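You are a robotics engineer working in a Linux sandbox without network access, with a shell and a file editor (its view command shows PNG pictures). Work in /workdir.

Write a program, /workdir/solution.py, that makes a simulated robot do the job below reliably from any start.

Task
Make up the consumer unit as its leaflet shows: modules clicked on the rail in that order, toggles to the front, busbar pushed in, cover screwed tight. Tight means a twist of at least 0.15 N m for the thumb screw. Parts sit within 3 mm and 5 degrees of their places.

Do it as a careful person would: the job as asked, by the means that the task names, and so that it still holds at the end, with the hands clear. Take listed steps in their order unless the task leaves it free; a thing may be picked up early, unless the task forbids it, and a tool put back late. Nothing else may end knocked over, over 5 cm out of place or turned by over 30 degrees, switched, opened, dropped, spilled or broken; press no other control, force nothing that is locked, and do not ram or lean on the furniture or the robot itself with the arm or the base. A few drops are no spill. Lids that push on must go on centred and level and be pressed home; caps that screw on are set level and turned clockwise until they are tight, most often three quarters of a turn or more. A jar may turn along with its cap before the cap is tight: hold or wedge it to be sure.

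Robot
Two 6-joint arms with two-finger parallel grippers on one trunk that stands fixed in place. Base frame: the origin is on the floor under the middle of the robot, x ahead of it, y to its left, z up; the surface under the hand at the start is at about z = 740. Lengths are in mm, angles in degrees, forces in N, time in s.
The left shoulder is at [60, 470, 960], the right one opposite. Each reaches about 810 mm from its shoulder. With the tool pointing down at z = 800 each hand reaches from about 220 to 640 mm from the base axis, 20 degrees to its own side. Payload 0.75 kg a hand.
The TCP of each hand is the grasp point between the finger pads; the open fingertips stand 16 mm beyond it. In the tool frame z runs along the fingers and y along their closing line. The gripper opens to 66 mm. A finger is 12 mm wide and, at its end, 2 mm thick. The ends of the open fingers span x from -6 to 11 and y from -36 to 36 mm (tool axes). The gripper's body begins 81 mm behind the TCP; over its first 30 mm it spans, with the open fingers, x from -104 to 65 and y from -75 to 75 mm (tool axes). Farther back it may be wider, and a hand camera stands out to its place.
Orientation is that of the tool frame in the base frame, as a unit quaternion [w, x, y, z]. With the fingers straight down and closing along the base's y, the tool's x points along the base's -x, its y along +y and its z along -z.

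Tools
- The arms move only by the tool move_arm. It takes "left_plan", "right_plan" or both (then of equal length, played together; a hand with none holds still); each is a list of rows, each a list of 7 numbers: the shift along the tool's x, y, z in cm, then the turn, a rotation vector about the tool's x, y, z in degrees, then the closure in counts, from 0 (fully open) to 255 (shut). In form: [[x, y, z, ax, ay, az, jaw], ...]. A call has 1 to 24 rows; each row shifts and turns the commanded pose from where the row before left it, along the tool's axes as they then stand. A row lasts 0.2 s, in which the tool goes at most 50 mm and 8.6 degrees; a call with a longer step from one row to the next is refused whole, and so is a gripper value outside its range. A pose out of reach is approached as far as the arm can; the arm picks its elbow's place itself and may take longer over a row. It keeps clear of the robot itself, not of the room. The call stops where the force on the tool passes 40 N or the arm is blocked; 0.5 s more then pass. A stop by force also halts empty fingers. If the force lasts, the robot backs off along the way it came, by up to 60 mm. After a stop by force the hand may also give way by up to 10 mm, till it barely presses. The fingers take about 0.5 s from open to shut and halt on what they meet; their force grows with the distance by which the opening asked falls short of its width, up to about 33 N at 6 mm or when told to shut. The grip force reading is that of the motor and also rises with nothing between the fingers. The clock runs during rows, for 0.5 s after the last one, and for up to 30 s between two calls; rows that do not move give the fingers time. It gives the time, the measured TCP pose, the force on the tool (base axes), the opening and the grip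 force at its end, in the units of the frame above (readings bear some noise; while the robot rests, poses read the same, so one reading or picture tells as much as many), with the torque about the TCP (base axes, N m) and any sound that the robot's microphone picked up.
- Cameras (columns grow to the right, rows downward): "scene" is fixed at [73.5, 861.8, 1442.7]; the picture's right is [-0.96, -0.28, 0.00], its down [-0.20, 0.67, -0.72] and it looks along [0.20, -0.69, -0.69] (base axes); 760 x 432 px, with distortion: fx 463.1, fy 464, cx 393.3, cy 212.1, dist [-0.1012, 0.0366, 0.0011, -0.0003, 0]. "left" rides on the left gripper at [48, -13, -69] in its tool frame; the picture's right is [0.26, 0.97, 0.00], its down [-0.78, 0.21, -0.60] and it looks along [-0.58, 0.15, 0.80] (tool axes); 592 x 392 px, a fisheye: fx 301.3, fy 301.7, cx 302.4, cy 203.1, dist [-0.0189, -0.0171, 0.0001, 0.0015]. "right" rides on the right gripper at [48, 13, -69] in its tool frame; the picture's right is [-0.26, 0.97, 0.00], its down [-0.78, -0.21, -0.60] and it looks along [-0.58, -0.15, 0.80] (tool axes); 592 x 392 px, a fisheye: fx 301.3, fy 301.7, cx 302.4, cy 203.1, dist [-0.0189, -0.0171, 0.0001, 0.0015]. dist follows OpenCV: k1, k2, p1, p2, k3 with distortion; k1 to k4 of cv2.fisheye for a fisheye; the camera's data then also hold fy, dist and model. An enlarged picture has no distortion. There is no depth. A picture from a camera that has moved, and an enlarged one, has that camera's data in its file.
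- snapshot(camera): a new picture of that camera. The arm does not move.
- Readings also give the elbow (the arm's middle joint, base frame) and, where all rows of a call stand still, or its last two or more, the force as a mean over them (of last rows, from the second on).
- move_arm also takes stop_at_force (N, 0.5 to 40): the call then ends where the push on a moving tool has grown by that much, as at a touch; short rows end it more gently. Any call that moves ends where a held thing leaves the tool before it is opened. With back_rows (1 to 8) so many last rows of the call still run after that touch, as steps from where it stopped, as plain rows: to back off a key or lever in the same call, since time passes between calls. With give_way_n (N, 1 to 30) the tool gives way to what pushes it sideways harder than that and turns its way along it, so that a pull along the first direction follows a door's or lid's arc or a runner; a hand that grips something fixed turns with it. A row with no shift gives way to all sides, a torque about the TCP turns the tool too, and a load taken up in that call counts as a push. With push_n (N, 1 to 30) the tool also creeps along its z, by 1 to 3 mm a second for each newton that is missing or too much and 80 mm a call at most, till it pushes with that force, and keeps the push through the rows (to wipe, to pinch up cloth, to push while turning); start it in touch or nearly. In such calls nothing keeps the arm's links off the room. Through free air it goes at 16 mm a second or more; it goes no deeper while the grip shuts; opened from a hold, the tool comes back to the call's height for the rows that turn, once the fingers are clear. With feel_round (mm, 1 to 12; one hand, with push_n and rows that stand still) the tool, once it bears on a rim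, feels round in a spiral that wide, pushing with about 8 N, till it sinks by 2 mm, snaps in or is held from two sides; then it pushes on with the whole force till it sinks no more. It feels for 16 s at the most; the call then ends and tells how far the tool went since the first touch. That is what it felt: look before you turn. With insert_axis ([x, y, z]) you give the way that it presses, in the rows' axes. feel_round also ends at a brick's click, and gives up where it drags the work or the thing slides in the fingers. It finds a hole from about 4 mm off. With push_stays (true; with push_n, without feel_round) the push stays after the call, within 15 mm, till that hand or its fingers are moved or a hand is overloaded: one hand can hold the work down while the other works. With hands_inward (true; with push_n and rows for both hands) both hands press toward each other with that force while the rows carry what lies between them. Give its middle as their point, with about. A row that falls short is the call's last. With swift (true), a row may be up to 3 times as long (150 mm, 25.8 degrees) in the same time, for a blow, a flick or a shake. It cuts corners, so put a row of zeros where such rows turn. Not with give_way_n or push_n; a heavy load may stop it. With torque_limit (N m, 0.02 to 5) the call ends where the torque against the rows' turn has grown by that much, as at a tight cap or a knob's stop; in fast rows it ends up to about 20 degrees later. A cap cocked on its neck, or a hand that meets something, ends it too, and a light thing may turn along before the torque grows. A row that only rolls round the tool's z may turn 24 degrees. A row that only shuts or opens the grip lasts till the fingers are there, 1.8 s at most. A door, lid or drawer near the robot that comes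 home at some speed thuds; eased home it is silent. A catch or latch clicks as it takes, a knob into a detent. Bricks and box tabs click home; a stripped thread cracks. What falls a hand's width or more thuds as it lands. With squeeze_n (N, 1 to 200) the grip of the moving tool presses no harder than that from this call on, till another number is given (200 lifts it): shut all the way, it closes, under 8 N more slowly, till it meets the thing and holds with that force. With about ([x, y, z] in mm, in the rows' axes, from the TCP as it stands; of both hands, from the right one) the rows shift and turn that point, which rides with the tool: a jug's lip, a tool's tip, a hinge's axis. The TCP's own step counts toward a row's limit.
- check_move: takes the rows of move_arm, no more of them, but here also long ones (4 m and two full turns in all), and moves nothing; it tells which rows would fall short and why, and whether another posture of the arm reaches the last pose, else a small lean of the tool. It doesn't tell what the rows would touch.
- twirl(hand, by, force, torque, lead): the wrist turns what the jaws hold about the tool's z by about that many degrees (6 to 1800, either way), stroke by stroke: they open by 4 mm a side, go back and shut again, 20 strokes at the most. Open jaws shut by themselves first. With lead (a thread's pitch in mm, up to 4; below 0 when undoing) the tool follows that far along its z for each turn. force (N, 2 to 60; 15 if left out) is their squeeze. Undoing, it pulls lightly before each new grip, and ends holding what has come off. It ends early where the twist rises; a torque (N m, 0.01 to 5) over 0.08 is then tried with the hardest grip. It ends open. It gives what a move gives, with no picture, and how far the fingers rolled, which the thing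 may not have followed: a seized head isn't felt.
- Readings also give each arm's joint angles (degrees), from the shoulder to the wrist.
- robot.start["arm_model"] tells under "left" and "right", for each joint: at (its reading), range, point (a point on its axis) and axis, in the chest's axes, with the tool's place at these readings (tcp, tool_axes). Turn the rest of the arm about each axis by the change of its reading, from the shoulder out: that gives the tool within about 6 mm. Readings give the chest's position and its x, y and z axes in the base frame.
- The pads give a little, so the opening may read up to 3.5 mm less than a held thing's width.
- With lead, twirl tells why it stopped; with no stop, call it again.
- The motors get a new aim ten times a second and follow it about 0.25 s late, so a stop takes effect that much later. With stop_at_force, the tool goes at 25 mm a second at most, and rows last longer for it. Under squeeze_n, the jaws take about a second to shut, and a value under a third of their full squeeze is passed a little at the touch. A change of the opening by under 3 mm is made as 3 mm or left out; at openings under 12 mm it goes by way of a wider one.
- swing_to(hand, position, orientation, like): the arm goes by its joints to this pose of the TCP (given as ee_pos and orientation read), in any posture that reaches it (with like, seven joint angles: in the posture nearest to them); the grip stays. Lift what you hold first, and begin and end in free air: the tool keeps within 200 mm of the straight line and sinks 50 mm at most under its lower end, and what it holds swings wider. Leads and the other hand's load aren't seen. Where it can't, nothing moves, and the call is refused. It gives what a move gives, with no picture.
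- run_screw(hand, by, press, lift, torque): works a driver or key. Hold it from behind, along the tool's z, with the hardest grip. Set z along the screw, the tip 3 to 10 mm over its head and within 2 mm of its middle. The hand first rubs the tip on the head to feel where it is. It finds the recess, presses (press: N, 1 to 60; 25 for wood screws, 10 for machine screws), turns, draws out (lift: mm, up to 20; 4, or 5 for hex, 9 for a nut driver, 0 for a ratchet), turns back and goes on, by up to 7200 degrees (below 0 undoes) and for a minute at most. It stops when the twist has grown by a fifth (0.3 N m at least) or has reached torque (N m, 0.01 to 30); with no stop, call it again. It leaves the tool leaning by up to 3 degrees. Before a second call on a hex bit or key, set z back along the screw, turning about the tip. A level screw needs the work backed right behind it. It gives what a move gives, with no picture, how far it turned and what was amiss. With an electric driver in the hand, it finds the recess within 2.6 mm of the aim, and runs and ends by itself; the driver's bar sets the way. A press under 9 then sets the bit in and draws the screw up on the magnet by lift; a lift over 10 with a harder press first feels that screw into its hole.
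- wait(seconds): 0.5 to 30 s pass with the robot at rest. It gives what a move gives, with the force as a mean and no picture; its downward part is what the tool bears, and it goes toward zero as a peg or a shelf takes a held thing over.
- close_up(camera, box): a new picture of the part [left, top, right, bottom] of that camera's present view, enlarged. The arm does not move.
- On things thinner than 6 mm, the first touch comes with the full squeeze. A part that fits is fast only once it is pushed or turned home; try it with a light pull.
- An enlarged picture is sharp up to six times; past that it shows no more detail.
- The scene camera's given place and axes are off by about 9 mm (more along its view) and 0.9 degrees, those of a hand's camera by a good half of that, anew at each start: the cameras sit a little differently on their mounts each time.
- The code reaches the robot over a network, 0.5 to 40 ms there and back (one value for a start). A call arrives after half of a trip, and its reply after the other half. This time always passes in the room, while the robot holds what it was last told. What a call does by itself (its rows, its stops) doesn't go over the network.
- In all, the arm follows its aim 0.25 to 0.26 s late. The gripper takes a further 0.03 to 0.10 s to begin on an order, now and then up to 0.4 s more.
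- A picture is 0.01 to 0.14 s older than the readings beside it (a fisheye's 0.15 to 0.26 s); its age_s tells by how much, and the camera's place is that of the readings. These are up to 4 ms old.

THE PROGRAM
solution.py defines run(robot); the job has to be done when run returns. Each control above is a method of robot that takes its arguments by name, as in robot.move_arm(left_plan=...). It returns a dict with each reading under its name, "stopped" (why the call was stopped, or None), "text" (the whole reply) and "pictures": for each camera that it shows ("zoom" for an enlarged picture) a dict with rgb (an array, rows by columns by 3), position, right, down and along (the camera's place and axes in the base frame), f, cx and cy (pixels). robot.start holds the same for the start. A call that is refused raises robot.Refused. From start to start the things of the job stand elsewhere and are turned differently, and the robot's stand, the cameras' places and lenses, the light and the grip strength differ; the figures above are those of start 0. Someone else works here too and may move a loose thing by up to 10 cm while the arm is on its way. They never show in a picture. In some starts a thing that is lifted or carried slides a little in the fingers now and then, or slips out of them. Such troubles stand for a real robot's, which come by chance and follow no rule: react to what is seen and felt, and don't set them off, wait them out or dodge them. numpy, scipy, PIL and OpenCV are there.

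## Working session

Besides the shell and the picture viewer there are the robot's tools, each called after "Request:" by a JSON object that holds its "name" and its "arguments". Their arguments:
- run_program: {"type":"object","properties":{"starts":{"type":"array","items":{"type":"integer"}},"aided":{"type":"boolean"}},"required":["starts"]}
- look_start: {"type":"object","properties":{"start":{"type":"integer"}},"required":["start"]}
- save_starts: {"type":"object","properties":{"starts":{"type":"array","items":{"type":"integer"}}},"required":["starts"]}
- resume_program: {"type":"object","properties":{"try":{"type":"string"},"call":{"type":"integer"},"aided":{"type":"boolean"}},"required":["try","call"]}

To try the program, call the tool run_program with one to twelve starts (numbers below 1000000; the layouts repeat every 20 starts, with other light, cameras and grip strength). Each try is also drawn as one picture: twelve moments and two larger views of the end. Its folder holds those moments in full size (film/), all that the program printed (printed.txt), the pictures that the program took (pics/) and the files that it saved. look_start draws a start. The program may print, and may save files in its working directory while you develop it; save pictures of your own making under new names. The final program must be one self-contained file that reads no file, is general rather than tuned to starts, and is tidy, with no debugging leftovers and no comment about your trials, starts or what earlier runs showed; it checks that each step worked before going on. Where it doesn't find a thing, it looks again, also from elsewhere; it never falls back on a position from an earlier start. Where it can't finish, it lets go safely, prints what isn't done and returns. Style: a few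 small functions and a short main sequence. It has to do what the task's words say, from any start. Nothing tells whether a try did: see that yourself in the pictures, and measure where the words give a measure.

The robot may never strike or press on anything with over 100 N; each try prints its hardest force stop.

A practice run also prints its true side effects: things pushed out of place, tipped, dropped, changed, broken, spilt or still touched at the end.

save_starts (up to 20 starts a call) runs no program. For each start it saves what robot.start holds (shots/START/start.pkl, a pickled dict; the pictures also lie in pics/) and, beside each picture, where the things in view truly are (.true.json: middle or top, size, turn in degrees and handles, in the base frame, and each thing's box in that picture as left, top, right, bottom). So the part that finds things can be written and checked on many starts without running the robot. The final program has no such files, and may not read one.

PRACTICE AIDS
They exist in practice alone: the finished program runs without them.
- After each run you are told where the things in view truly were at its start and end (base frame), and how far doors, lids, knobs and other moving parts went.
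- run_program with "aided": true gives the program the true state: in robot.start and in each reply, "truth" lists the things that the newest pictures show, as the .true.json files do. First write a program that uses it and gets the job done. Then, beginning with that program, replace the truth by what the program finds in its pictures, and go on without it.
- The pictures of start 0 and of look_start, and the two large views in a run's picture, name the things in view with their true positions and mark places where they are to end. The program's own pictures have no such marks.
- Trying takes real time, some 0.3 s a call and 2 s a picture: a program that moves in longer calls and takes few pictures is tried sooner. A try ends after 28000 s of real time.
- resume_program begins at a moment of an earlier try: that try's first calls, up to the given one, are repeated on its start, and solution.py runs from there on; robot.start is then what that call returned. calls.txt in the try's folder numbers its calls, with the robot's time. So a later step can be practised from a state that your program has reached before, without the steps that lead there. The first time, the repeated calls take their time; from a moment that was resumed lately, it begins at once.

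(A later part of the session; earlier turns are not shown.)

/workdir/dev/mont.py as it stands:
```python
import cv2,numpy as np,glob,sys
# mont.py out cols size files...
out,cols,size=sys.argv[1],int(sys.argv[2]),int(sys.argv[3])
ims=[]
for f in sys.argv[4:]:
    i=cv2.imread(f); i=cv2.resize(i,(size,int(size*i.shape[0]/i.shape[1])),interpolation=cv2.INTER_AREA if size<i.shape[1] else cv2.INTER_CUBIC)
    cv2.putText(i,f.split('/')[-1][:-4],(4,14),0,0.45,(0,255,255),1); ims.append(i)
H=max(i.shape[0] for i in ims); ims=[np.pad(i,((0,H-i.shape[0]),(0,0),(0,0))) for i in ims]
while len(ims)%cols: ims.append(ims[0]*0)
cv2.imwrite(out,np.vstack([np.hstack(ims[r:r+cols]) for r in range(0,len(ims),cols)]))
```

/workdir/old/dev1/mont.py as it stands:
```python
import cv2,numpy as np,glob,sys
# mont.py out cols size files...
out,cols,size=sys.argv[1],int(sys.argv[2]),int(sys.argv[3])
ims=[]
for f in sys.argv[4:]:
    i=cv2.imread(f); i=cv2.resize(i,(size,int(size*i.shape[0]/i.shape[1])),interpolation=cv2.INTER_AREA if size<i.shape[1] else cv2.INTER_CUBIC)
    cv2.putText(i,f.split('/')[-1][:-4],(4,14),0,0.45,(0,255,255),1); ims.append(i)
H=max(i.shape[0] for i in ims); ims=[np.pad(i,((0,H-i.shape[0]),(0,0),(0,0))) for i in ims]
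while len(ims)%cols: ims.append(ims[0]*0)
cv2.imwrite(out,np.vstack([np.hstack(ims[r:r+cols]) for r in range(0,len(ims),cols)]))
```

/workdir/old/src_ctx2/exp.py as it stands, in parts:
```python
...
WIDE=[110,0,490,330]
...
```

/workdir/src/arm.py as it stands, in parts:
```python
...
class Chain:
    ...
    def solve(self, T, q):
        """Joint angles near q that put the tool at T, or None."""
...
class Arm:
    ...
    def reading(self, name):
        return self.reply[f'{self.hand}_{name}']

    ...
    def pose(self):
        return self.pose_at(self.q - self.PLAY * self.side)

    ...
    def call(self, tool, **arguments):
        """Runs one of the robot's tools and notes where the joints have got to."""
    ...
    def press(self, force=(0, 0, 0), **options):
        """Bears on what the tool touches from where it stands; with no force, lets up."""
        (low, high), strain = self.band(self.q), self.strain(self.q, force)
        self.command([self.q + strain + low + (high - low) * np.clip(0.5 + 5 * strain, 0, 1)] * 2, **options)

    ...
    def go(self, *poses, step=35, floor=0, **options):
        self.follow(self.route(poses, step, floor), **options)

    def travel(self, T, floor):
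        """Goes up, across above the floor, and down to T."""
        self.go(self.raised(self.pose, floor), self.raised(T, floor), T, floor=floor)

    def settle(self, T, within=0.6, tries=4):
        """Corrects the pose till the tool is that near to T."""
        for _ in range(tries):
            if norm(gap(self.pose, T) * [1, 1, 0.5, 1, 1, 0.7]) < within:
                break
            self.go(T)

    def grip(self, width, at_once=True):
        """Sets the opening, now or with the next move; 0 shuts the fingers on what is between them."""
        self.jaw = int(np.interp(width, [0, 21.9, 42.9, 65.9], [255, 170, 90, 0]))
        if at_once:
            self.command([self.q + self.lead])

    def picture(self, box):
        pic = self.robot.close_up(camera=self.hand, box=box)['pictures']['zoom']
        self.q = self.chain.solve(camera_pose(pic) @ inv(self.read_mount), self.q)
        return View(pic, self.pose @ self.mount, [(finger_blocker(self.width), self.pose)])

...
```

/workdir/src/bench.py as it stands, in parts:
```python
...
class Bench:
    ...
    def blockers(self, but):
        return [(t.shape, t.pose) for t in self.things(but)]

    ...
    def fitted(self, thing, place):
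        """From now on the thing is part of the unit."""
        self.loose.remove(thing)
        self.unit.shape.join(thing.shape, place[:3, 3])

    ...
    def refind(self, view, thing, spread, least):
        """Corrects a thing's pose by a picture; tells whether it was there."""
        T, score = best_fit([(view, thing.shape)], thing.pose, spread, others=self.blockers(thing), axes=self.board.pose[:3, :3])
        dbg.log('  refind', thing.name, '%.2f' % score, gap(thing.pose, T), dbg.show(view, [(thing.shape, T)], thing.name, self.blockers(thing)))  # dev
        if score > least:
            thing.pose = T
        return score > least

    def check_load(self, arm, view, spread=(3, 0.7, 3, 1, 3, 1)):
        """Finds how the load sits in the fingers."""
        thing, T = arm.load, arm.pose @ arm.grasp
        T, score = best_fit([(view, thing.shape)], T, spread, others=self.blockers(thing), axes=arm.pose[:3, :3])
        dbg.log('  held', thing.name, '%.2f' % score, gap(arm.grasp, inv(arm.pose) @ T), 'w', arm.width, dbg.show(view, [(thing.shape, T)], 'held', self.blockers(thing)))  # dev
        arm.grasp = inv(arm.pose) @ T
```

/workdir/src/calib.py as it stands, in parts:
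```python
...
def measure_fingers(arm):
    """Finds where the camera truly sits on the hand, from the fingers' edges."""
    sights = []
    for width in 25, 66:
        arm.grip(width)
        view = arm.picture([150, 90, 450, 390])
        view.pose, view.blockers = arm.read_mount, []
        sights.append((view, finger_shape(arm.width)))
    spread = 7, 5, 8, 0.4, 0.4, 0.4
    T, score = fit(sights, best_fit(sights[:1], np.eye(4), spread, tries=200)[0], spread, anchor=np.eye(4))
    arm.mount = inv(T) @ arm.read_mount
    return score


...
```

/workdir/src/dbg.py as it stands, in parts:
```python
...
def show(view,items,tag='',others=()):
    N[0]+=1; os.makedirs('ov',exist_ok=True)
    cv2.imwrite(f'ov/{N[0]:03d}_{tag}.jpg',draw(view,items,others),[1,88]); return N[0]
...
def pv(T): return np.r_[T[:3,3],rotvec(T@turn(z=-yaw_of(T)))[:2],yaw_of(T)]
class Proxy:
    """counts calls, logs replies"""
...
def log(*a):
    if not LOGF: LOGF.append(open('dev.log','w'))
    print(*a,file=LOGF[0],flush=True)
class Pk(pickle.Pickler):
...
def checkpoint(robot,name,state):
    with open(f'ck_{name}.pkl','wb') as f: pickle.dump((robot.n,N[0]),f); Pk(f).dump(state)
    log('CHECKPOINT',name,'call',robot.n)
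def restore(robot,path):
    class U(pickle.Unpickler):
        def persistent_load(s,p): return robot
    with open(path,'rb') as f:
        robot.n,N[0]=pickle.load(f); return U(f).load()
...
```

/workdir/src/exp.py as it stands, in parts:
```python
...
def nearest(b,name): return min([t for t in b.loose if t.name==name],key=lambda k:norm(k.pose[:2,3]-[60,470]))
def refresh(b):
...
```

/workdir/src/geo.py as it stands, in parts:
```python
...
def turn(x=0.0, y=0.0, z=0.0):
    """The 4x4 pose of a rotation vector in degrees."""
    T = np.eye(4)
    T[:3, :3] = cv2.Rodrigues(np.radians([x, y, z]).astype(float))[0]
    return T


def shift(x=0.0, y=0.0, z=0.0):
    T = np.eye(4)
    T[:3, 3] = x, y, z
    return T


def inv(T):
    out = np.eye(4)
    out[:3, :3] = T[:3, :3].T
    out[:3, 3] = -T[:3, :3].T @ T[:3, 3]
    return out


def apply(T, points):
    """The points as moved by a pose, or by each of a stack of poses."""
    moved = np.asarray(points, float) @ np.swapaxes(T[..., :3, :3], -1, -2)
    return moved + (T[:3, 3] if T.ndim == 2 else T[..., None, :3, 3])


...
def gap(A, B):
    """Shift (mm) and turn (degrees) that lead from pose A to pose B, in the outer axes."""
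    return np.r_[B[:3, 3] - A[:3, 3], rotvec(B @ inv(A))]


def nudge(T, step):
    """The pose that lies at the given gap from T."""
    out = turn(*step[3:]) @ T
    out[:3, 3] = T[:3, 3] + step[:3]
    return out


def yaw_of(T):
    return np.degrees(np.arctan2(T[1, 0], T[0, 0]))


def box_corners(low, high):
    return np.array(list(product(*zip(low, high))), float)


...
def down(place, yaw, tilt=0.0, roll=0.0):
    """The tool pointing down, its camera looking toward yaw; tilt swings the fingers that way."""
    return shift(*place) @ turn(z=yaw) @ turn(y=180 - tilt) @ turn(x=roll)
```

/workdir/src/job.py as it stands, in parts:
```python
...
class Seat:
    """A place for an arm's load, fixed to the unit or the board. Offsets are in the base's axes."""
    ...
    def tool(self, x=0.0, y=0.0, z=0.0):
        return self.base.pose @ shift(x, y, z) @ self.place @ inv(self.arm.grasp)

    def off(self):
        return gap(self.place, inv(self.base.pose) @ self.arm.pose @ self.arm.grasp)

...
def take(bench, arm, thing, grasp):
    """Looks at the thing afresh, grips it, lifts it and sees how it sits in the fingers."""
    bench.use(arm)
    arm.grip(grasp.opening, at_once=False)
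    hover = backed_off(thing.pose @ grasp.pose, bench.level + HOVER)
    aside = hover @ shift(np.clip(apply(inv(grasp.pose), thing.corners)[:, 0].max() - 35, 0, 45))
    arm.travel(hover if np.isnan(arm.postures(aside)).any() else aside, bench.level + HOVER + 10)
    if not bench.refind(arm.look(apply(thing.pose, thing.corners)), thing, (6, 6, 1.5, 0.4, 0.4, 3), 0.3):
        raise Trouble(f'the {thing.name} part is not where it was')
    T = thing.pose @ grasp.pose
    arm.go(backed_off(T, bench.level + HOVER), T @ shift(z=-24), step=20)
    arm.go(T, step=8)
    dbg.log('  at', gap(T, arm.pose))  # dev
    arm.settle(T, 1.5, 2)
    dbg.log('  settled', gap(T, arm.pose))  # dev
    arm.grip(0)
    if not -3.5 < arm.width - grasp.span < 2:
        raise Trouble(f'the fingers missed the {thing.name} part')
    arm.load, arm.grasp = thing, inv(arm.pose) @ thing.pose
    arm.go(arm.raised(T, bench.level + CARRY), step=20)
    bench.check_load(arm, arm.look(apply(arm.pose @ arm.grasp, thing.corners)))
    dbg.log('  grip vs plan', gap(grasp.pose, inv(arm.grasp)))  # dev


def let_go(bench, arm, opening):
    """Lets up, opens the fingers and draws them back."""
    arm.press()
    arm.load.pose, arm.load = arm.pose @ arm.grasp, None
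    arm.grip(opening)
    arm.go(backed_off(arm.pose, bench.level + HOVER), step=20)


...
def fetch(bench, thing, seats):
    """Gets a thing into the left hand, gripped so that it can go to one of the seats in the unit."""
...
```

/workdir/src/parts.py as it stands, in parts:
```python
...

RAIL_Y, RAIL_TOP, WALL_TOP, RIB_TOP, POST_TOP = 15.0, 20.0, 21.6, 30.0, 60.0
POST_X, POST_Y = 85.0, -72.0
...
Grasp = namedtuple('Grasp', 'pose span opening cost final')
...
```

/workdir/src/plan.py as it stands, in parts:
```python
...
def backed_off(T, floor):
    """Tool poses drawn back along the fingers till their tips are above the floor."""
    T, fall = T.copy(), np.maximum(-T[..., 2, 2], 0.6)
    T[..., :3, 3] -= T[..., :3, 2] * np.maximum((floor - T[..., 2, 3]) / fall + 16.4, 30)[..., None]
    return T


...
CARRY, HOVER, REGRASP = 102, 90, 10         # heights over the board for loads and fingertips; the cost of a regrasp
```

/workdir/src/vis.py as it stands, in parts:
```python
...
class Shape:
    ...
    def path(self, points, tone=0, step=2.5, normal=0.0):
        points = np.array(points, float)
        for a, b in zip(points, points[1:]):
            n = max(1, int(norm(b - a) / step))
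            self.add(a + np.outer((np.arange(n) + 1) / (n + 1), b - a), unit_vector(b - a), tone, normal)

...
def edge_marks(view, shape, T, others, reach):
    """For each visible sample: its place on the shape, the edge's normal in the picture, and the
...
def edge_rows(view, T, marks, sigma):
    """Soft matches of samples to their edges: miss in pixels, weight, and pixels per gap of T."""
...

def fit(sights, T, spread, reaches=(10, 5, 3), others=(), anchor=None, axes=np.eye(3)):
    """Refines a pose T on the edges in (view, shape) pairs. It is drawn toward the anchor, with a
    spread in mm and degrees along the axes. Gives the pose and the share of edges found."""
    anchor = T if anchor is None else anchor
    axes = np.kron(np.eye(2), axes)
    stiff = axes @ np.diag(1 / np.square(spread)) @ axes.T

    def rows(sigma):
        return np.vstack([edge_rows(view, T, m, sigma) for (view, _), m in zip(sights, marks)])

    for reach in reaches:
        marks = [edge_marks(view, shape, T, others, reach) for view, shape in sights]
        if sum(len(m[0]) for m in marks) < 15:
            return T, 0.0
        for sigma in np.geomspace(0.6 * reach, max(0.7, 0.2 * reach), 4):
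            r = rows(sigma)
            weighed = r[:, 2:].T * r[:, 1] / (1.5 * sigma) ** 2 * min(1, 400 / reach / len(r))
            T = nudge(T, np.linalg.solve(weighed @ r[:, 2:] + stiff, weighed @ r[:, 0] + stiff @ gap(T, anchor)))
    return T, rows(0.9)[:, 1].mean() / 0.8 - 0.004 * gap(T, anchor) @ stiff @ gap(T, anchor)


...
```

```bash
cd /workdir
python3 - <<'EOF'
import re
p='/workdir/src/vis.py'; s=open(p).read()
a=s.index('def fit(sights'); 
s=s[:a]+'''def leeway(T, spread, frame=None):
    """The gaps of T that go with a spread in mm and degrees along and about a frame's axes, as columns."""
    frame = shift(*T[:3, 3]) if frame is None else frame
    A = np.kron(np.eye(2), frame[:3, :3])
    A[:3, 3:] = np.radians(np.cross(frame[:3, :3].T, T[:3, 3] - frame[:3, 3])).T
    return A * spread


def fit(sights, T, loose, reaches=(10, 5, 3), others=(), anchor=None):
    """Refines a pose T on the edges in (view, shape) pairs. It is drawn toward the anchor, the
    less the more leeway it has. Gives the pose and the share of edges found."""
    anchor = T if anchor is None else anchor
    stiff = np.linalg.inv(loose @ loose.T)

    def rows(sigma):
        return np.vstack([edge_rows(view, T, m, sigma) for (view, _), m in zip(sights, marks)])

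    for reach in reaches:
        marks = [edge_marks(view, shape, T, others, reach) for view, shape in sights]
        if sum(len(m[0]) for m in marks) < 15:
            return T, 0.0
        for sigma in np.geomspace(0.6 * reach, max(0.7, 0.2 * reach), 4):
            r = rows(sigma)
            weighed = r[:, 2:].T * r[:, 1] / (1.5 * sigma) ** 2 * min(1, 400 / reach / len(r))
            T = nudge(T, np.linalg.solve(weighed @ r[:, 2:] + stiff, weighed @ r[:, 0] + stiff @ gap(T, anchor)))
    return T, rows(0.9)[:, 1].mean() / 0.8 - 0.004 * gap(T, anchor) @ stiff @ gap(T, anchor)


def best_fit(sights, T, spread, frame=None, tries=12, others=()):
    """The best of several fits that start round T; a clearly good one ends the search."""
    loose, best = leeway(T, spread, frame), (T, 0.0)
    for i, step in enumerate(np.random.default_rng(0).normal(size=(tries, 6)) @ loose.T):
        best = max(best, fit(sights, nudge(T, 0.8 * step * (i > 0)), loose, (20, 10, 5, 3), others, T), key=lambda r: r[1])
        if best[1] > 0.88:
            break
    return best
'''
open(p,'w').write(s)
p='/workdir/src/calib.py'; s=open(p).read()
s=s.replace("tries=200)[0], spread, anchor=np.eye(4))","tries=200)[0], np.diag(spread), anchor=np.eye(4))")
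open(p,'w').write(s)
p='/workdir/src/bench.py'; s=open(p).read()
s=s.replace("spread, others=self.blockers(thing), axes=self.board.pose[:3, :3])","spread, others=self.blockers(thing))")
s=s.replace("T, spread, others=self.blockers(thing), axes=arm.pose[:3, :3])","T, spread, arm.pose @ shift(z=10), others=self.blockers(thing))")
open(p,'w').write(s)
p='/workdir/src/job.py'; s=open(p).read()
s=s.replace("""    bench.check_load(arm, arm.look(apply(arm.pose @ arm.grasp, thing.corners)))
""","""    bench.check_load(arm, arm.look(apply(arm.pose @ arm.grasp, thing.corners)), (3, 0.7, 3, 4 if thing.name == 'cover' else 1, 3, 1))
""")
open(p,'w').write(s)
EOF
cat > solution.py <<'EOF'
import sys; sys.path.insert(0,'/workdir/src')
from exp import *
def run(robot):
    robot=Proxy(robot); b=refresh(restore(robot,'/workdir/runs/019_start19/ck_touch.pkl'))
    bar=nearest(b,'busbar'); L=b.left; U=b.unit
    def tip(y,z): return U.pose@shift(18,y,z)@down((0,0,0),-90,-15)@shift(-7.35,0,-16.4)
    L.press(); L.go(tip(-50,38),tip(-55,90),step=10); b.fitted(bar,shift(18,-33,30))
    cov=nearest(b,'cover'); place=shift(z=WALL_TOP)
    log('cover',pv(cov.pose))
    g=fetch(b,cov,place[None]); log('F',L.reading('wrist_force'),L.reading('ft_torque'),'held',pv(L.pose@L.grasp))
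    checkpoint(robot,'cover_up',b)
    seat=Seat(b,L,U,place)
    def look(sp=3):
        v=L.picture([0,0,592,392]); b.check_load(L,v,(1.5,.5,1.5,2,1.5,1)); b.refind(v,U,(sp,sp,1.5,.3,.3,sp/3),.5); log('off',seat.off(),L.reading('wrist_force'))
    look()
    L.travel(seat.tool(0,0,85),b.level+CARRY); look(5)
    L.go(seat.tool(0,0,50),step=10); look()
    L.go(seat.tool(0,0,30),step=6); look()
    L.go(seat.tool(0,0,22),step=3); look()
    checkpoint(robot,'cover_over',b)
    L.settle(seat.tool(0,0,20),.7,3); look()
    for z in (16,12,8,4,1,-1):
        L.go(seat.tool(0,0,z),step=2); look()
        if seat.off()[2]>z+4: break
    let_go(b,L,18)
    v=L.picture([0,0,592,392]); b.refind(v,cov,(3,3,5,2,2,1),.5); log('cover rel',pv(inv(U.pose)@cov.pose))
    checkpoint(robot,'cover_on',b)
EOF
```

```text
(no output)
```

Request:
{"name": "resume_program", "arguments": {"try": "019_start19", "call": 315}}

```text
start 19: the program ran to its end; ended at 600 s after 40 calls; force stops 0; side effects: none; picture: runs/021_start19/film.png
truly, at the start (base frame, mm): consumer unit middle [292.0, 330.0, 779.0], turned -90.0 degrees; comb busbar middle [442.0, 360.0, 756.0], turned -90.0 degrees; unit cover middle [301.0, 615.0, 778.0], turned -90.0 degrees; red main switch middle [398.0, 140.0, 785.0], turned -90.0 degrees; black trip switch middle [263.0, 90.0, 785.0], turned -90.0 degrees; blue breaker middle [399.0, 30.0, 785.0], turned -90.0 degrees; yellow breaker middle [399.0, -65.0, 785.0], turned -90.0 degrees; blue breaker middle [264.0, -20.0, 785.0], turned -90.0 degrees; green breaker middle [398.0, 80.0, 785.0], turned -90.0 degrees; yellow breaker middle [263.0, 150.0, 785.0], turned -90.0 degrees; green breaker middle [264.0, 30.0, 785.0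], turned -90.0 degrees; blank module middle [399.0, -20.0, 781.0], turned -90.0 degrees; thumb screw middle [438.0, 255.0, 765.0], turned -90.0 degrees; thumb screw middle [438.0, 202.0, 765.0], turned -90.0 degrees; consumer unit kit board middle [322.0, 330.0, 751.0], turned -90.0 degrees; consumer unit leaflet middle [650.0, 337.0, 873.0], turned -99.0 degrees
truly, at the end (base frame, mm): consumer unit middle [292.0, 330.0, 779.0], turned -90.0 degrees; comb busbar middle [264.0, 312.0, 786.0], turned -90.0 degrees; unit cover middle [293.0, 328.0, 800.0], turned -90.0 degrees; red main switch middle [307.0, 411.0, 799.0], turned -90.0 degrees; black trip switch middle [307.0, 375.0, 799.0], turned -90.0 degrees; blue breaker middle [307.0, 312.0, 799.0], turned -89.0 degrees; yellow breaker middle [308.0, 276.0, 799.0], turned -90.0 degrees; blue breaker middle [307.0, 348.0, 799.0], turned -89.0 degrees; green breaker middle [308.0, 258.0, 799.0], turned -90.0 degrees; yellow breaker middle [307.0, 330.0, 799.0], turned -90.0 degrees; green breaker middle [307.0, 294.0, 799.0], turned -90.0 degrees; blank module middle [307.0, 240.0, 795.0], turned -90.0 degrees; thumb screw middle [438.0, 256.0, 765.0], turned -90.0 degrees; thumb screw middle [438.0, 203.0, 765.0], turned -90.0 degrees; consumer unit kit board middle [322.0, 330.0, 751.0], turned -90.0 degrees; consumer unit leaflet middle [650.0, 337.0, 873.0], turned -99.0 degrees
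truly, parts that move: brown mailer right inner wall turns from 90 (shut) to 0 (open) degrees: 0 at the start, 0 to 0 on the way, 0 at the end
```

```bash
cd /workdir; cat runs/021_start19/dev.log | cut -c1-220; cut -c1-160 runs/021_start19/calls.log; cd runs/021_start19; python3 ../../dev/mont.py ../../tmp/m0.png 4 440 $(ls ov/* | sed -n '1,4p;5p;7p;8p;10p;12p;20p;26p;28p')
```

```text
cover [295.2  617.23 749.1    0.     0.   -89.56]
TAKE cover left [295.2  617.23 749.1    0.     0.   -89.56] tool z [ 0.  0. -1.] (10, 30, 0, True) t 520.4
  refind cover 0.86 [-0.73  0.04 -0.45  0.08  0.24 -0.06] 133
  at [-1.08 -2.31 -4.08 -0.77  0.71  0.05]
  settled [-0.03 -0.73  0.48  0.1  -0.25 -0.25]
  held cover 0.80 [-0.64  0.74  3.57 -1.28 -0.67  0.32] w 11.7 134
  grip vs plan [-0.06 -0.97  1.39 -0.53 -1.15  0.05]
F [2.0, 0.7, -12.4] [0.61, -0.32, -0.01] held [296.7  619.65 845.73   1.37  -0.33 -89.4 ]
CHECKPOINT cover_up call 327
  held cover 0.88 [ 0.59 -0.03 -0.59 -0.06  0.52 -0.12] w 11.7 135
  refind unit 0.95 [-2.3  -1.05  0.13  0.01 -0.02  0.29] 136
off [-286.88   14.76   75.34   -0.43    1.48   -0.05] [2.0, 0.7, -12.4]
  held cover 0.91 [0.17 0.06 0.21 0.04 0.25 0.02] w 11.7 137
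  refind unit 0.76 [ 1.69  0.34 -0.48  0.11  0.13 -0.22] 138
off [-4.21 -4.5  83.04 -0.48  1.1   0.16] [9.4, 0.4, -6.1]
  held cover 0.90 [ 0.09  0.07  0.25 -0.03  0.08 -0.01] w 11.7 139
  refind unit 0.82 [ 0.68 -1.11  0.79  0.03 -0.03  0.13] 140
off [-0.5  -0.29 51.34 -0.   -0.22 -0.23] [0.8, -0.4, 3.5]
  held cover 0.90 [-0.07  0.14  0.   -0.24 -0.14  0.06] w 11.7 141
  refind unit 0.79 [ 0.18  0.48  0.47 -0.08 -0.14 -0.05] 142
off [ 0.61  0.02 29.05  0.13  0.23 -0.12] [0.6, 1.2, 4.5]
  held cover 0.89 [ 0.21 -0.02  0.5   0.15  0.18 -0.07] w 11.7 143
  refind unit 0.78 [ 0.43 -0.75 -0.57 -0.23 -0.08 -0.35] 144
off [ 0.05 -2.26 20.95 -0.41  0.13  0.34] [1.3, -0.4, 3.2]
CHECKPOINT cover_over call 336
  held cover 0.89 [-0.02 -0.02 -0.5  -0.03  0.21  0.12] w 11.7 145
  refind unit 0.80 [-0.9   0.51  0.05 -0.1  -0.09  0.13] 146
off [-0.07  1.29 19.77 -0.23  0.4   0.03] [-9.4, 2.0, -1.2]
  held cover 0.91 [-0.03  0.15  0.39 -0.06 -0.2  -0.09] w 11.7 147
  refind unit 0.84 [ 1.22 -1.12 -0.69 -0.15  0.09 -0.26] 148
off [-0.95  0.35 15.44  0.49  0.35  0.02] [0.2, -2.1, 3.4]
  held cover 0.92 [ 0.03  0.08  0.12 -0.04  0.04  0.02] w 11.7 149
  refind unit 0.78 [-1.11 -0.43 -0.66 -0.04 -0.02  0.09] 150
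off [-1.46 -1.7  11.66 -0.62  0.1  -0.03] [-9.6, 0.1, 0.4]
  held cover 0.91 [ 0.02  0.01  0.16 -0.04 -0.01  0.  ] w 11.7 151
  refind unit 0.80 [ 1.94 -0.09 -0.07 -0.07 -0.09  0.1 ] 152
off [ 0.13 -0.74  7.94  0.25 -0.08 -0.15] [-0.1, -0.4, 4.2]
  held cover 0.88 [-0.01  0.14  0.24 -0.11 -0.12 -0.06] w 11.7 153
  refind unit 0.81 [-1.64  0.06 -0.35  0.04  0.   -0.13] 154
off [ 0.34  0.42  3.59 -0.2  -0.01  0.24] [-9.9, 1.0, 0.6]
  held cover 0.86 [ 1.3   0.31  0.51 -0.3   1.26  0.13] w 11.8 155
  refind unit 0.81 [ 1.51 -0.34  0.74 -0.02 -0.03 -0.01] 156
off [-0.1  -0.23  1.72 -0.92  0.12 -0.09] [1.1, -1.2, 10.9]
  held cover 0.87 [ 1.74  0.1  -0.02 -0.08  1.13  0.2 ] w 11.8 157
  refind unit 0.81 [-0.09  0.53 -0.75  0.02 -0.02  0.02] 158
off [ 0.32 -0.21  1.16 -0.89  0.16 -0.05] [3.0, -2.3, 11.7]
  refind cover 0.92 [-1.05 -0.13  0.15  0.35 -0.14  0.21] 159
cover rel [ 0.72 -1.29 23.37 -0.63  0.32 -0.01]
CHECKPOINT cover_on call 355
316 517.9 move_arm {'left_plan': 2} [231.7, 308.5, 796.7] F [-5.6, 2.5, -1.5] M [-0.31, 0.01, -0.21] w 43.8 0.1 
317 520.4 move_arm {'left_plan': 10} [221.1, 309.5, 852.2] F [1.5, 0.3, -10.4] M [-0.3, -0.16, -0.11] w 43.8 0.0 
318 525.9 move_arm {'left_plan': 24} [252.3, 594.0, 865.1] F [-6.9, -4.9, -0.4] M [0.17, -0.27, -0.1] w 29.9 0.1 
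319 529.0 move_arm {'left_plan': 13} [261.1, 730.1, 849.4] F [-1.2, -3.4, 5.0] M [-0.26, 0.24, -0.09] w 29.9 0.0 
321 531.9 move_arm {'left_plan': 9} [305.8, 736.2, 826.4] F [0.8, 1.7, 4.7] M [-0.24, 0.27, -0.1] w 29.9 0.1 
322 533.6 move_arm {'left_plan': 6} [304.5, 733.5, 803.4] F [0.2, 0.6, 4.0] M [-0.27, 0.25, -0.02] w 29.9 0.0 
323 534.7 move_arm {'left_plan': 2} [303.7, 733.4, 802.0] F [4.9, 6.2, -5.9] M [-0.09, 0.13, -0.05] w 29.9 0.1 
324 535.6 move_arm {'left_plan': 2} [305.3, 735.5, 809.1] F [2.1, 0.2, -8.5] M [0.31, -0.21, -0.02] w 29.9 0.2 
325 536.5 move_arm {'left_plan': 1} [305.2, 736.2, 809.4] F [2.0, 0.6, -2.4] M [0.13, -0.17, 0.02] w 11.5 29.9 
326 538.8 move_arm {'left_plan': 9} [307.2, 737.6, 910.4] F [2.0, 0.7, -12.4] M [0.61, -0.32, -0.01] w 11.7 29.7 
329 543.2 move_arm {'left_plan': 14} [291.3, 448.4, 916.2] F [9.4, 0.4, -6.1] M [0.42, -0.12, -0.04] w 11.7 30.4 
331 548.4 move_arm {'left_plan': 7} [296.3, 446.2, 882.7] F [0.8, -0.4, 3.5] M [0.42, 0.35, -0.05] w 11.7 29.4 
333 553.3 move_arm {'left_plan': 7} [296.0, 445.6, 861.2] F [0.6, 1.2, 4.5] M [0.35, 0.34, 0.04] w 11.7 30.4 
335 558.3 move_arm {'left_plan': 6} [294.7, 445.8, 852.7] F [1.3, -0.4, 3.2] M [0.46, 0.26, -0.05] w 11.7 29.7 
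337 562.6 move_arm {'left_plan': 2} [295.7, 445.5, 851.1] F [-8.1, 1.4, 0.4] M [0.36, 0.35, -0.01] w 11.7 30.0 
338 563.5 move_arm {'left_plan': 2} [298.4, 446.3, 852.1] F [-9.4, 2.0, -1.2] M [0.29, 0.14, 0.06] w 11.7 30.2 
340 568.8 move_arm {'left_plan': 6} [297.5, 446.8, 846.5] F [0.2, -2.1, 3.4] M [0.46, 0.33, 0.0] w 11.7 29.8 
342 573.9 move_arm {'left_plan': 6} [296.8, 447.1, 841.9] F [-9.6, 0.1, 0.4] M [0.47, 0.31, -0.1] w 11.7 30.2 
344 579.0 move_arm {'left_plan': 6} [297.4, 445.6, 837.4] F [-0.1, -0.4, 4.2] M [0.44, 0.33, -0.11] w 11.7 29.9 
346 583.5 move_arm {'left_plan': 4} [298.4, 445.2, 833.7] F [-9.9, 1.0, 0.6] M [0.32, 0.32, -0.04] w 11.7 29.9 
348 588.4 move_arm {'left_plan': 4} [299.0, 445.7, 831.5] F [1.1, -1.2, 10.9] M [0.43, 0.63, 0.0] w 11.8 29.5 
350 593.4 move_arm {'left_plan': 4} [299.1, 446.0, 831.5] F [3.0, -2.3, 11.7] M [0.31, 0.68, -0.06] w 11.8 30.0 
352 597.9 move_arm {'left_plan': 2} [299.1, 446.0, 831.5] F [-6.1, -1.8, 8.0] M [0.36, 0.15, -0.04] w 11.8 29.8 
353 598.8 move_arm {'left_plan': 1} [300.2, 447.4, 831.9] F [-4.8, 2.1, 3.7] M [0.04, 0.36, -0.07] w 17.8 0.2 
354 600.1 move_arm {'left_plan': 4} [301.7, 449.5, 860.4] F [2.0, -1.9, -10.4] M [-0.07, -0.34, 0.08] w 17.8 0.1 
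```

View /workdir/tmp/m0.png

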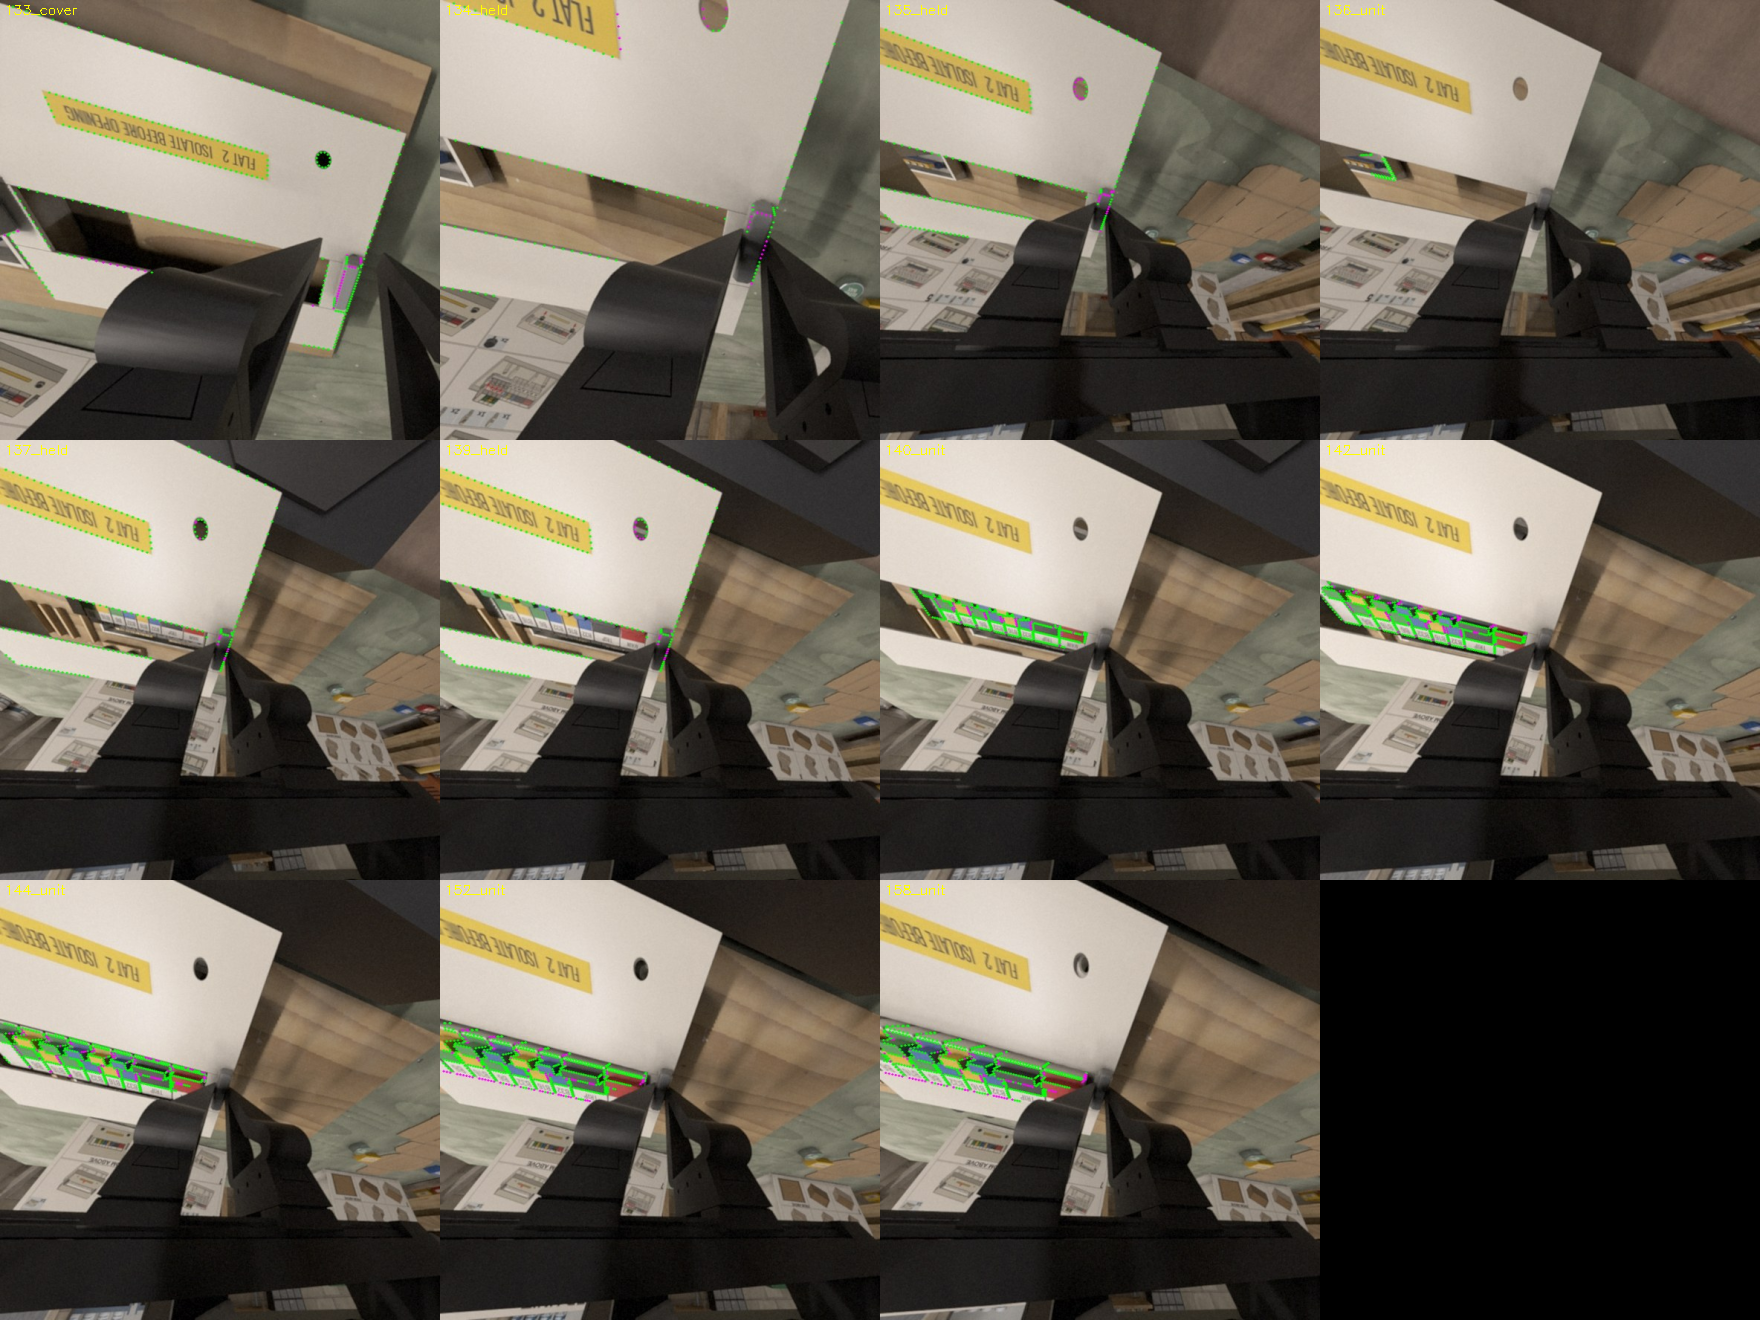

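```bash
cd /workdir
sed -i 's/RAIL_Y, RAIL_TOP, WALL_TOP, RIB_TOP, POST_TOP = 15.0, 20.0, 21.6/RAIL_Y, RAIL_TOP, WALL_TOP, RIB_TOP, POST_TOP = 15.0, 20.0, 21.8/' src/parts.py
cat > solution.py <<'EOF'
import sys; sys.path.insert(0,'/workdir/src')
from exp import *
def run(robot):
    robot=Proxy(robot); b=refresh(restore(robot,'/workdir/runs/021_start19/ck_cover_on.pkl'))
    L=b.left; U=b.unit; cov=nearest(b,'cover')
    for side in (1,-1):
        sc=min([t for t in b.loose if t.name=='screw' and t.pose[2,3]<780],key=lambda k:norm(k.pose[:2,3]-[60,470]))
        place=shift(side*POST_X,POST_Y,POST_TOP)
        L.grip(40,False)
        T=U.pose@place@shift(z=70)@down((0,0,0),-90)@shift(10,0,-16.4); L.travel(T,b.level+110)
        v=L.picture(WIDE); b.refind(v,cov,(3,3,1.5,.3,.3,1),.5); b.refind(v,U,(3,3,1.5,.3,.3,1),.5); log('cover rel',pv(inv(U.pose)@cov.pose))
        v=L.look(apply(U.pose@place,box_corners((-8,-8,0),(8,8,4))),5); show(v,[(U.shape,U.pose),(cov.shape,cov.pose)],'hole')
        sc.pose=shift(*sc.pose[:3,3])@turn(z=yaw_of(U.pose))
        g=Grasp(down((0,0,18),-90)@shift(-.5,0,-16.4),22.6,40,0,True)
        take(b,L,sc,g)
        seat=Seat(b,L,U,place)
        def look(sp=3):
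            v=L.picture(WIDE); u=cov.pose; b.refind(v,cov,(sp,sp,1.5,.3,.3,sp/3),.5); U.pose=cov.pose@inv(u)@U.pose
            v=L.look(apply(L.pose@L.grasp,sc.corners)); b.check_load(L,v,(1.5,.5,1.5,1,3,.01)); log('off',seat.off(),L.reading('wrist_force'),L.sounds)
        L.sounds=''
        L.travel(seat.tool(0,0,40),b.level+CARRY); look(5)
        L.go(seat.tool(0,0,12),step=8); look()
        L.settle(seat.tool(0,0,6),.7,3); look()
        checkpoint(robot,f'over{side}',b)
        for z in (2,-1,-4,-7,-10):
            L.go(seat.tool(0,0,z),step=1.5); look()
            if seat.off()[2]>z+3: break
        L.press(); L.grip(32); look(); L.grip(0); look()
        for i in range(3):
            q=L.q
            L.call('twirl',hand='left',by=720,force=20,torque=0.2,lead=1.0); log(L.reply['text'].replace('\n',' | '), q, L.q); L.lead=np.zeros(6); L.jaw=130
            v=L.look(apply(U.pose@place,sc.corners)); sc.pose=U.pose@place@shift(z=-4); L.load=None; b.refind(v,sc,(1,1,5,1,1,.01),.3); log('screw',pv(inv(U.pose@place)@sc.pose))
            if L.reply.get('stopped') or 'twist' in L.reply['text']: break
        L.grip(40); L.go(backed_off(L.pose,b.level+130),step=20)
        checkpoint(robot,f'screw{side}',b)
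EOF
```

```text
(no output)
```

Request:
{"name": "resume_program", "arguments": {"try": "021_start19", "call": 355}}

```text
start 19: the program crashed; ended at 668 s after 45 calls; force stops 0; side effects: none; picture: runs/022_start19/film.png
truly, at the start (base frame, mm): consumer unit middle [292.0, 330.0, 779.0], turned -90.0 degrees; comb busbar middle [442.0, 360.0, 756.0], turned -90.0 degrees; unit cover middle [301.0, 615.0, 778.0], turned -90.0 degrees; red main switch middle [398.0, 140.0, 785.0], turned -90.0 degrees; black trip switch middle [263.0, 90.0, 785.0], turned -90.0 degrees; blue breaker middle [399.0, 30.0, 785.0], turned -90.0 degrees; yellow breaker middle [399.0, -65.0, 785.0], turned -90.0 degrees; blue breaker middle [264.0, -20.0, 785.0], turned -90.0 degrees; green breaker middle [398.0, 80.0, 785.0], turned -90.0 degrees; yellow breaker middle [263.0, 150.0, 785.0], turned -90.0 degrees; green breaker middle [264.0, 30.0, 785.0], turned -90.0 degrees; blank module middle [399.0, -20.0, 781.0], turned -90.0 degrees; thumb screw middle [438.0, 255.0, 765.0], turned -90.0 degrees; thumb screw middle [438.0, 202.0, 765.0], turned -90.0 degrees; consumer unit kit board middle [322.0, 330.0, 751.0], turned -90.0 degrees; consumer unit leaflet middle [650.0, 337.0, 873.0], turned -99.0 degrees
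truly, at the end (base frame, mm): consumer unit middle [292.0, 330.0, 779.0], turned -90.0 degrees; comb busbar middle [264.0, 312.0, 786.0], turned -90.0 degrees; unit cover middle [293.0, 328.0, 800.0], turned -90.0 degrees; red main switch middle [307.0, 411.0, 799.0], turned -90.0 degrees; black trip switch middle [307.0, 375.0, 799.0], turned -90.0 degrees; blue breaker middle [307.0, 312.0, 799.0], turned -89.0 degrees; yellow breaker middle [307.0, 276.0, 799.0], turned -90.0 degrees; blue breaker middle [307.0, 348.0, 799.0], turned -89.0 degrees; green breaker middle [307.0, 258.0, 799.0], turned -90.0 degrees; yellow breaker middle [307.0, 330.0, 799.0], turned -90.0 degrees; green breaker middle [307.0, 294.0, 799.0], turned -90.0 degrees; blank module middle [307.0, 240.0, 795.0], turned -90.0 degrees; thumb screw middle [220.0, 245.0, 820.0], turned -96.0 degrees; thumb screw middle [438.0, 202.0, 765.0], turned -90.0 degrees; consumer unit kit board middle [322.0, 330.0, 751.0], turned -90.0 degrees; consumer unit leaflet middle [650.0, 337.0, 873.0], turned -99.0 degrees
Traceback (most recent call last):
  File "solution.py", line 34, in run
    L.grip(40); L.go(backed_off(L.pose,b.level+130),step=20)
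                ~~~~^^^^^^^^^^^^^^^^^^^^^^^^^^^^^^^^^^^^^^^^
  File "/workdir/src/arm.py", line 195, in go
    self.follow(self.route(poses, step, floor), **options)
                ~~~~~~~~~~^^^^^^^^^^^^^^^^^^^^
  File "/workdir/src/arm.py", line 178, in route
    raise Trouble(f'a place is out of the {self.hand} arm\'s reach')
arm.Trouble: a place is out of the left arm's reach
```

```bash
cd /workdir; cat runs/022_start19/dev.log | cut -c1-1500; cut -c1-200 runs/022_start19/calls.log; cd runs/022_start19; ls ov; python3 ../../dev/mont.py ../../tmp/m0.png 4 440 $(ls ov/* | sed -n '1p;3,5p;7p;9p;11p;15p;19,24p')
```

```text
  refind cover 0.91 [ 1.54 -0.04 -0.46  0.06 -0.   -0.34] 160
  refind unit 0.83 [-0.51  1.45  0.96  0.05  0.11  0.23] 161
cover rel [ 2.19  0.68 21.92 -0.53  0.33 -0.57]
  refind screw 0.67 [ 0.18  0.68  2.51  0.14 -0.18 -0.39] 163
  at [-1.7   1.8  -1.26  0.32  0.48  0.04]
  settled [ 0.07 -0.65 -0.41  0.06 -0.03  0.14]
  held screw 0.77 [-1.58  0.06 -0.02  0.55 -0.77  0.05] w 21.8 164
  grip vs plan [-0.05  1.7  -0.24  0.91 -0.37  0.19]
  refind cover 0.88 [-0.21 -0.27 -0.82 -0.14  0.08  0.12] 165
  held screw 0.82 [-0.4  -0.32  0.44  1.05 -0.42 -0.  ] w 21.8 166
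off [-3.87  0.52 39.18 -0.01  1.54 -0.18] [2.6, -1.2, 4.6] 
  refind cover 0.86 [-0.08 -0.63  0.15 -0.08  0.18  0.06] 167
  held screw 0.83 [ 0.19 -0.18 -0.25  0.45  0.11  0.  ] w 21.8 168
off [-1.59 -0.56 10.19  0.03  0.67 -0.23] [0.4, -1.9, 6.6] 
  refind cover 0.87 [-0.93  1.21 -0.67 -0.01  0.28 -0.11] 169
  held screw 0.86 [-0.02  0.02  0.01 -0.09 -0.02  0.  ] w 21.8 170
off [ 2.31  1.05  6.29 -0.08 -0.49  0.21] [0.8, -2.1, -7.1] 
CHECKPOINT over1 call 378
  refind cover 0.84 [ 0.77 -1.    0.93 -0.26  0.06  0.17] 171
  held screw 0.82 [ 0.04 -0.02 -0.02  0.07  0.05  0.  ] w 21.8 172
off [-0.59 -0.23  0.69  0.39  0.2   0.05] [2.5, 0.1, 5.2] 
  refind cover 0.89 [-0.09 -0.04  0.02 -0.08 -0.02 -0.14] 173
  held screw 0.82 [ 0.38 -0.3   0.06  0.31 -0.41 -0.  ] w 21.6 174
off [-0.23  0.4  -1.35 -0.42  0.45 -0.1 ] [-5.3, 7.8, 7.4] 
  refind cover 0.86 [-0.46  0.52 -1.13  0.1   0.1   0.13] 175
  held screw 0.84 [-0.15 -0.07 -0.07  0.24 -0.15 -0.  ] w 21.8 176
off [-0.14  0.34 -1.52 -0.43  0.44 -0.05] [2.5, 2.0, 22.1] 
  refind cover 0.86 [ 0.34  0.1   0.    0.06  0.11 -0.1 ] 177
  held screw 0.84 [-0.44 -0.04 -2.83  0.44 -0.6  -0.  ] w 21.8 178
off [ 0.04  0.54 -1.42 -0.21  0.05  0.22] [0.3, 4.1, 27.2] 
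  refind cover 0.87 [-0.01 -0.79  1.19  0.02  0.02 -0.08] 179
  held screw 0.77 [ 0.94  0.29 -2.81  0.26  0.12 -0.  ] w 31.8 180
off [-0.22  1.02 -0.72  0.1   0.04  0.32] [0.7, -0.2, 6.3] 
  refind cover 0.86 [-0.24  0.2  -0.38 -0.1   0.04  0.02] 181
  held screw 0.86 [ 0.3  -0.07  0.07 -0.42 -0.11 -0.  ] w 21.6 182
off [ 0.12  0.66 -1.32  0.01 -0.25  0.35] [0.3, 1.8, 4.2] 
t: 667.1 | left_ee_pos: [215.0, 243.0, 837.0] | left_orientation: [0.019, 0.9, -0.433, 0.043] | left_wrist_force: [4.5, 3.2, 1.8] | left_ft_torque: [-0.06, 0.08, 0.02] | left_grip_width: 21.8 | left_grip_force: 18.3 | left_joint angles: [56.1, -0.4, 0.0, 138.9, -1.0, 36.1, -174.6] | left_elbow: [92.0, 421.9, 1260.0] | right_ee_pos: [274.3, -378.5, 1051.2] | right_orientation: [-0.002, 0.028, 0.999, 0.037] | right_wrist_force: [0.0, -0.2, -0.6] | right_ft_torque: [-0.01, 0.01, 0.03] | right_grip_width: 61.9 | right_grip_force: 0.0 | right_joint angles: [19.8, -24.9, 0.0, 116.1, 4.0, 87.4, 22.8] | right_elbow: [-8.1, -493.9, 1256.9] | chest position: [-0.0, -0.0, 960.1] | chest axes: [[1.0, 0.0, -0.0001], [0.0, 1.0, -0.0001], [0.0001, 0.0001, 1.0]] | fingers rolled: 3.0 | strokes: 3 | stopped: the arm has no room for the strokes [  54.49   -0.3   138.86    2.11   35.47 -128.2 ] [  56.08   -0.42  138.92   -1.05   36.11 -174.54]
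  refind screw 0.80 [ 0.7  -0.9   2.91  0.82  0.5   0.  ] 183
screw [ 0.95  0.67 -1.1  -0.49  0.82  0.01]
356 605.9 move_arm {'left_plan': 24} [259.4, 328.1, 886.1] F [-4.2, 4.3, -1.1] M [-0.09, -0.06, 0.08] w 39.8 0.1 
357 610.2 move_arm {'left_plan': 19} [226.5, 241.7, 893.4] F [-3.6, 5.2, 1.7] M [0.04, 0.09, 0.04] w 39.8 0.0 
360 615.9 move_arm {'left_plan': 10} [432.7, 251.0, 854.4] F [1.0, -1.2, 5.1] M [0.22, 0.27, -0.02] w 39.8 0.2 
362 618.1 move_arm {'left_plan': 7} [432.4, 255.2, 804.7] F [-7.1, 2.2, 2.2] M [-0.18, -0.32, -0.05] w 39.8 0.0 
363 619.8 move_arm {'left_plan': 6} [434.9, 255.0, 785.2] F [-6.2, 2.3, 3.8] M [0.21, 0.27, -0.03] w 39.8 0.0 
364 620.7 move_arm {'left_plan': 2} [437.5, 251.2, 786.9] F [-0.7, 2.0, -6.4] M [0.05, 0.18, 0.02] w 39.8 0.0 
365 621.6 move_arm {'left_plan': 1} [438.0, 251.5, 787.3] F [-0.2, 1.8, -0.2] M [-0.01, 0.03, 0.03] w 21.8 29.8 
366 623.8 move_arm {'left_plan': 8} [436.3, 251.1, 883.0] F [0.7, -0.6, -7.6] M [-0.14, -0.35, -0.03] w 21.8 29.8 
368 627.0 move_arm {'left_plan': 12} [216.7, 244.7, 882.0] F [2.6, -1.2, 4.6] M [0.12, 0.04, -0.06] w 21.8 29.6 
371 629.5 move_arm {'left_plan': 7} [216.4, 243.0, 852.5] F [0.4, -1.9, 6.6] M [0.3, 0.2, -0.07] w 21.8 30.5 
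374 631.1 move_arm {'left_plan': 2} [216.3, 244.3, 847.9] F [0.9, -0.9, 13.0] M [0.45, 0.26, -0.07] w 21.8 29.8 
375 632.0 move_arm {'left_plan': 2} [217.3, 242.4, 847.7] F [-5.1, 6.9, 2.6] M [0.2, 0.08, -0.07] w 21.8 29.8 
376 632.9 move_arm {'left_plan': 2} [217.9, 240.3, 849.4] F [0.8, -2.1, -7.1] M [0.25, 0.12, -0.03] w 21.8 30.1 
379 635.5 move_arm {'left_plan': 7} [216.8, 242.5, 844.1] F [2.5, 0.1, 5.2] M [0.18, 0.18, 0.01] w 21.8 30.0 
382 637.4 move_arm {'left_plan': 4} [217.2, 242.3, 842.3] F [-5.3, 7.8, 7.4] M [0.09, -0.2, -0.03] w 21.6 30.0 
385 639.1 move_arm {'left_plan': 4} [217.3, 242.3, 842.0] F [2.5, 2.0, 22.1] M [0.7, 0.38, -0.05] w 21.8 30.1 
388 641.6 move_arm {'left_plan': 7} [217.5, 242.3, 839.3] F [0.3, 4.1, 27.2] M [0.7, 0.43, -0.01] w 21.8 30.4 
391 643.1 move_arm {'left_plan': 2} [217.5, 242.3, 839.3] F [2.0, -1.2, 20.5] M [0.76, 0.32, -0.07] w 21.8 29.9 
392 644.0 move_arm {'left_plan': 1} [217.2, 242.7, 837.4] F [0.7, -0.2, 6.3] M [0.23, 0.2, -0.02] w 31.8 0.1 
395 645.7 move_arm {'left_plan': 1} [216.3, 242.2, 836.7] F [0.3, 1.8, 4.2] M [0.15, 0.06, 0.04] w 21.6 29.6 
398 667.1 twirl {'hand': 'left', 'by': 720, 'force': 20, 'torque': 0.2, 'lead': 1.0} [215.0, 243.0, 837.0] F [4.5, 3.2, 1.8] M [-0.06, 0.08, 0.02] w 21.8 18.3 {'stopped': 'the arm has no room for the 
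400 668.3 move_arm {'left_plan': 1} [213.3, 241.9, 836.9] F [1.7, -2.1, -0.3] M [0.13, 0.02, 0.0] w 39.8 0.0 
160_cover.jpg
161_unit.jpg
162_hole.jpg
163_screw.jpg
164_held.jpg
165_cover.jpg
166_held.jpg
167_cover.jpg
168_held.jpg
169_cover.jpg
170_held.jpg
171_cover.jpg
172_held.jpg
173_cover.jpg
174_held.jpg
175_cover.jpg
176_held.jpg
177_cover.jpg
178_held.jpg
179_cover.jpg
180_held.jpg
181_cover.jpg
182_held.jpg
183_screw.jpg
```

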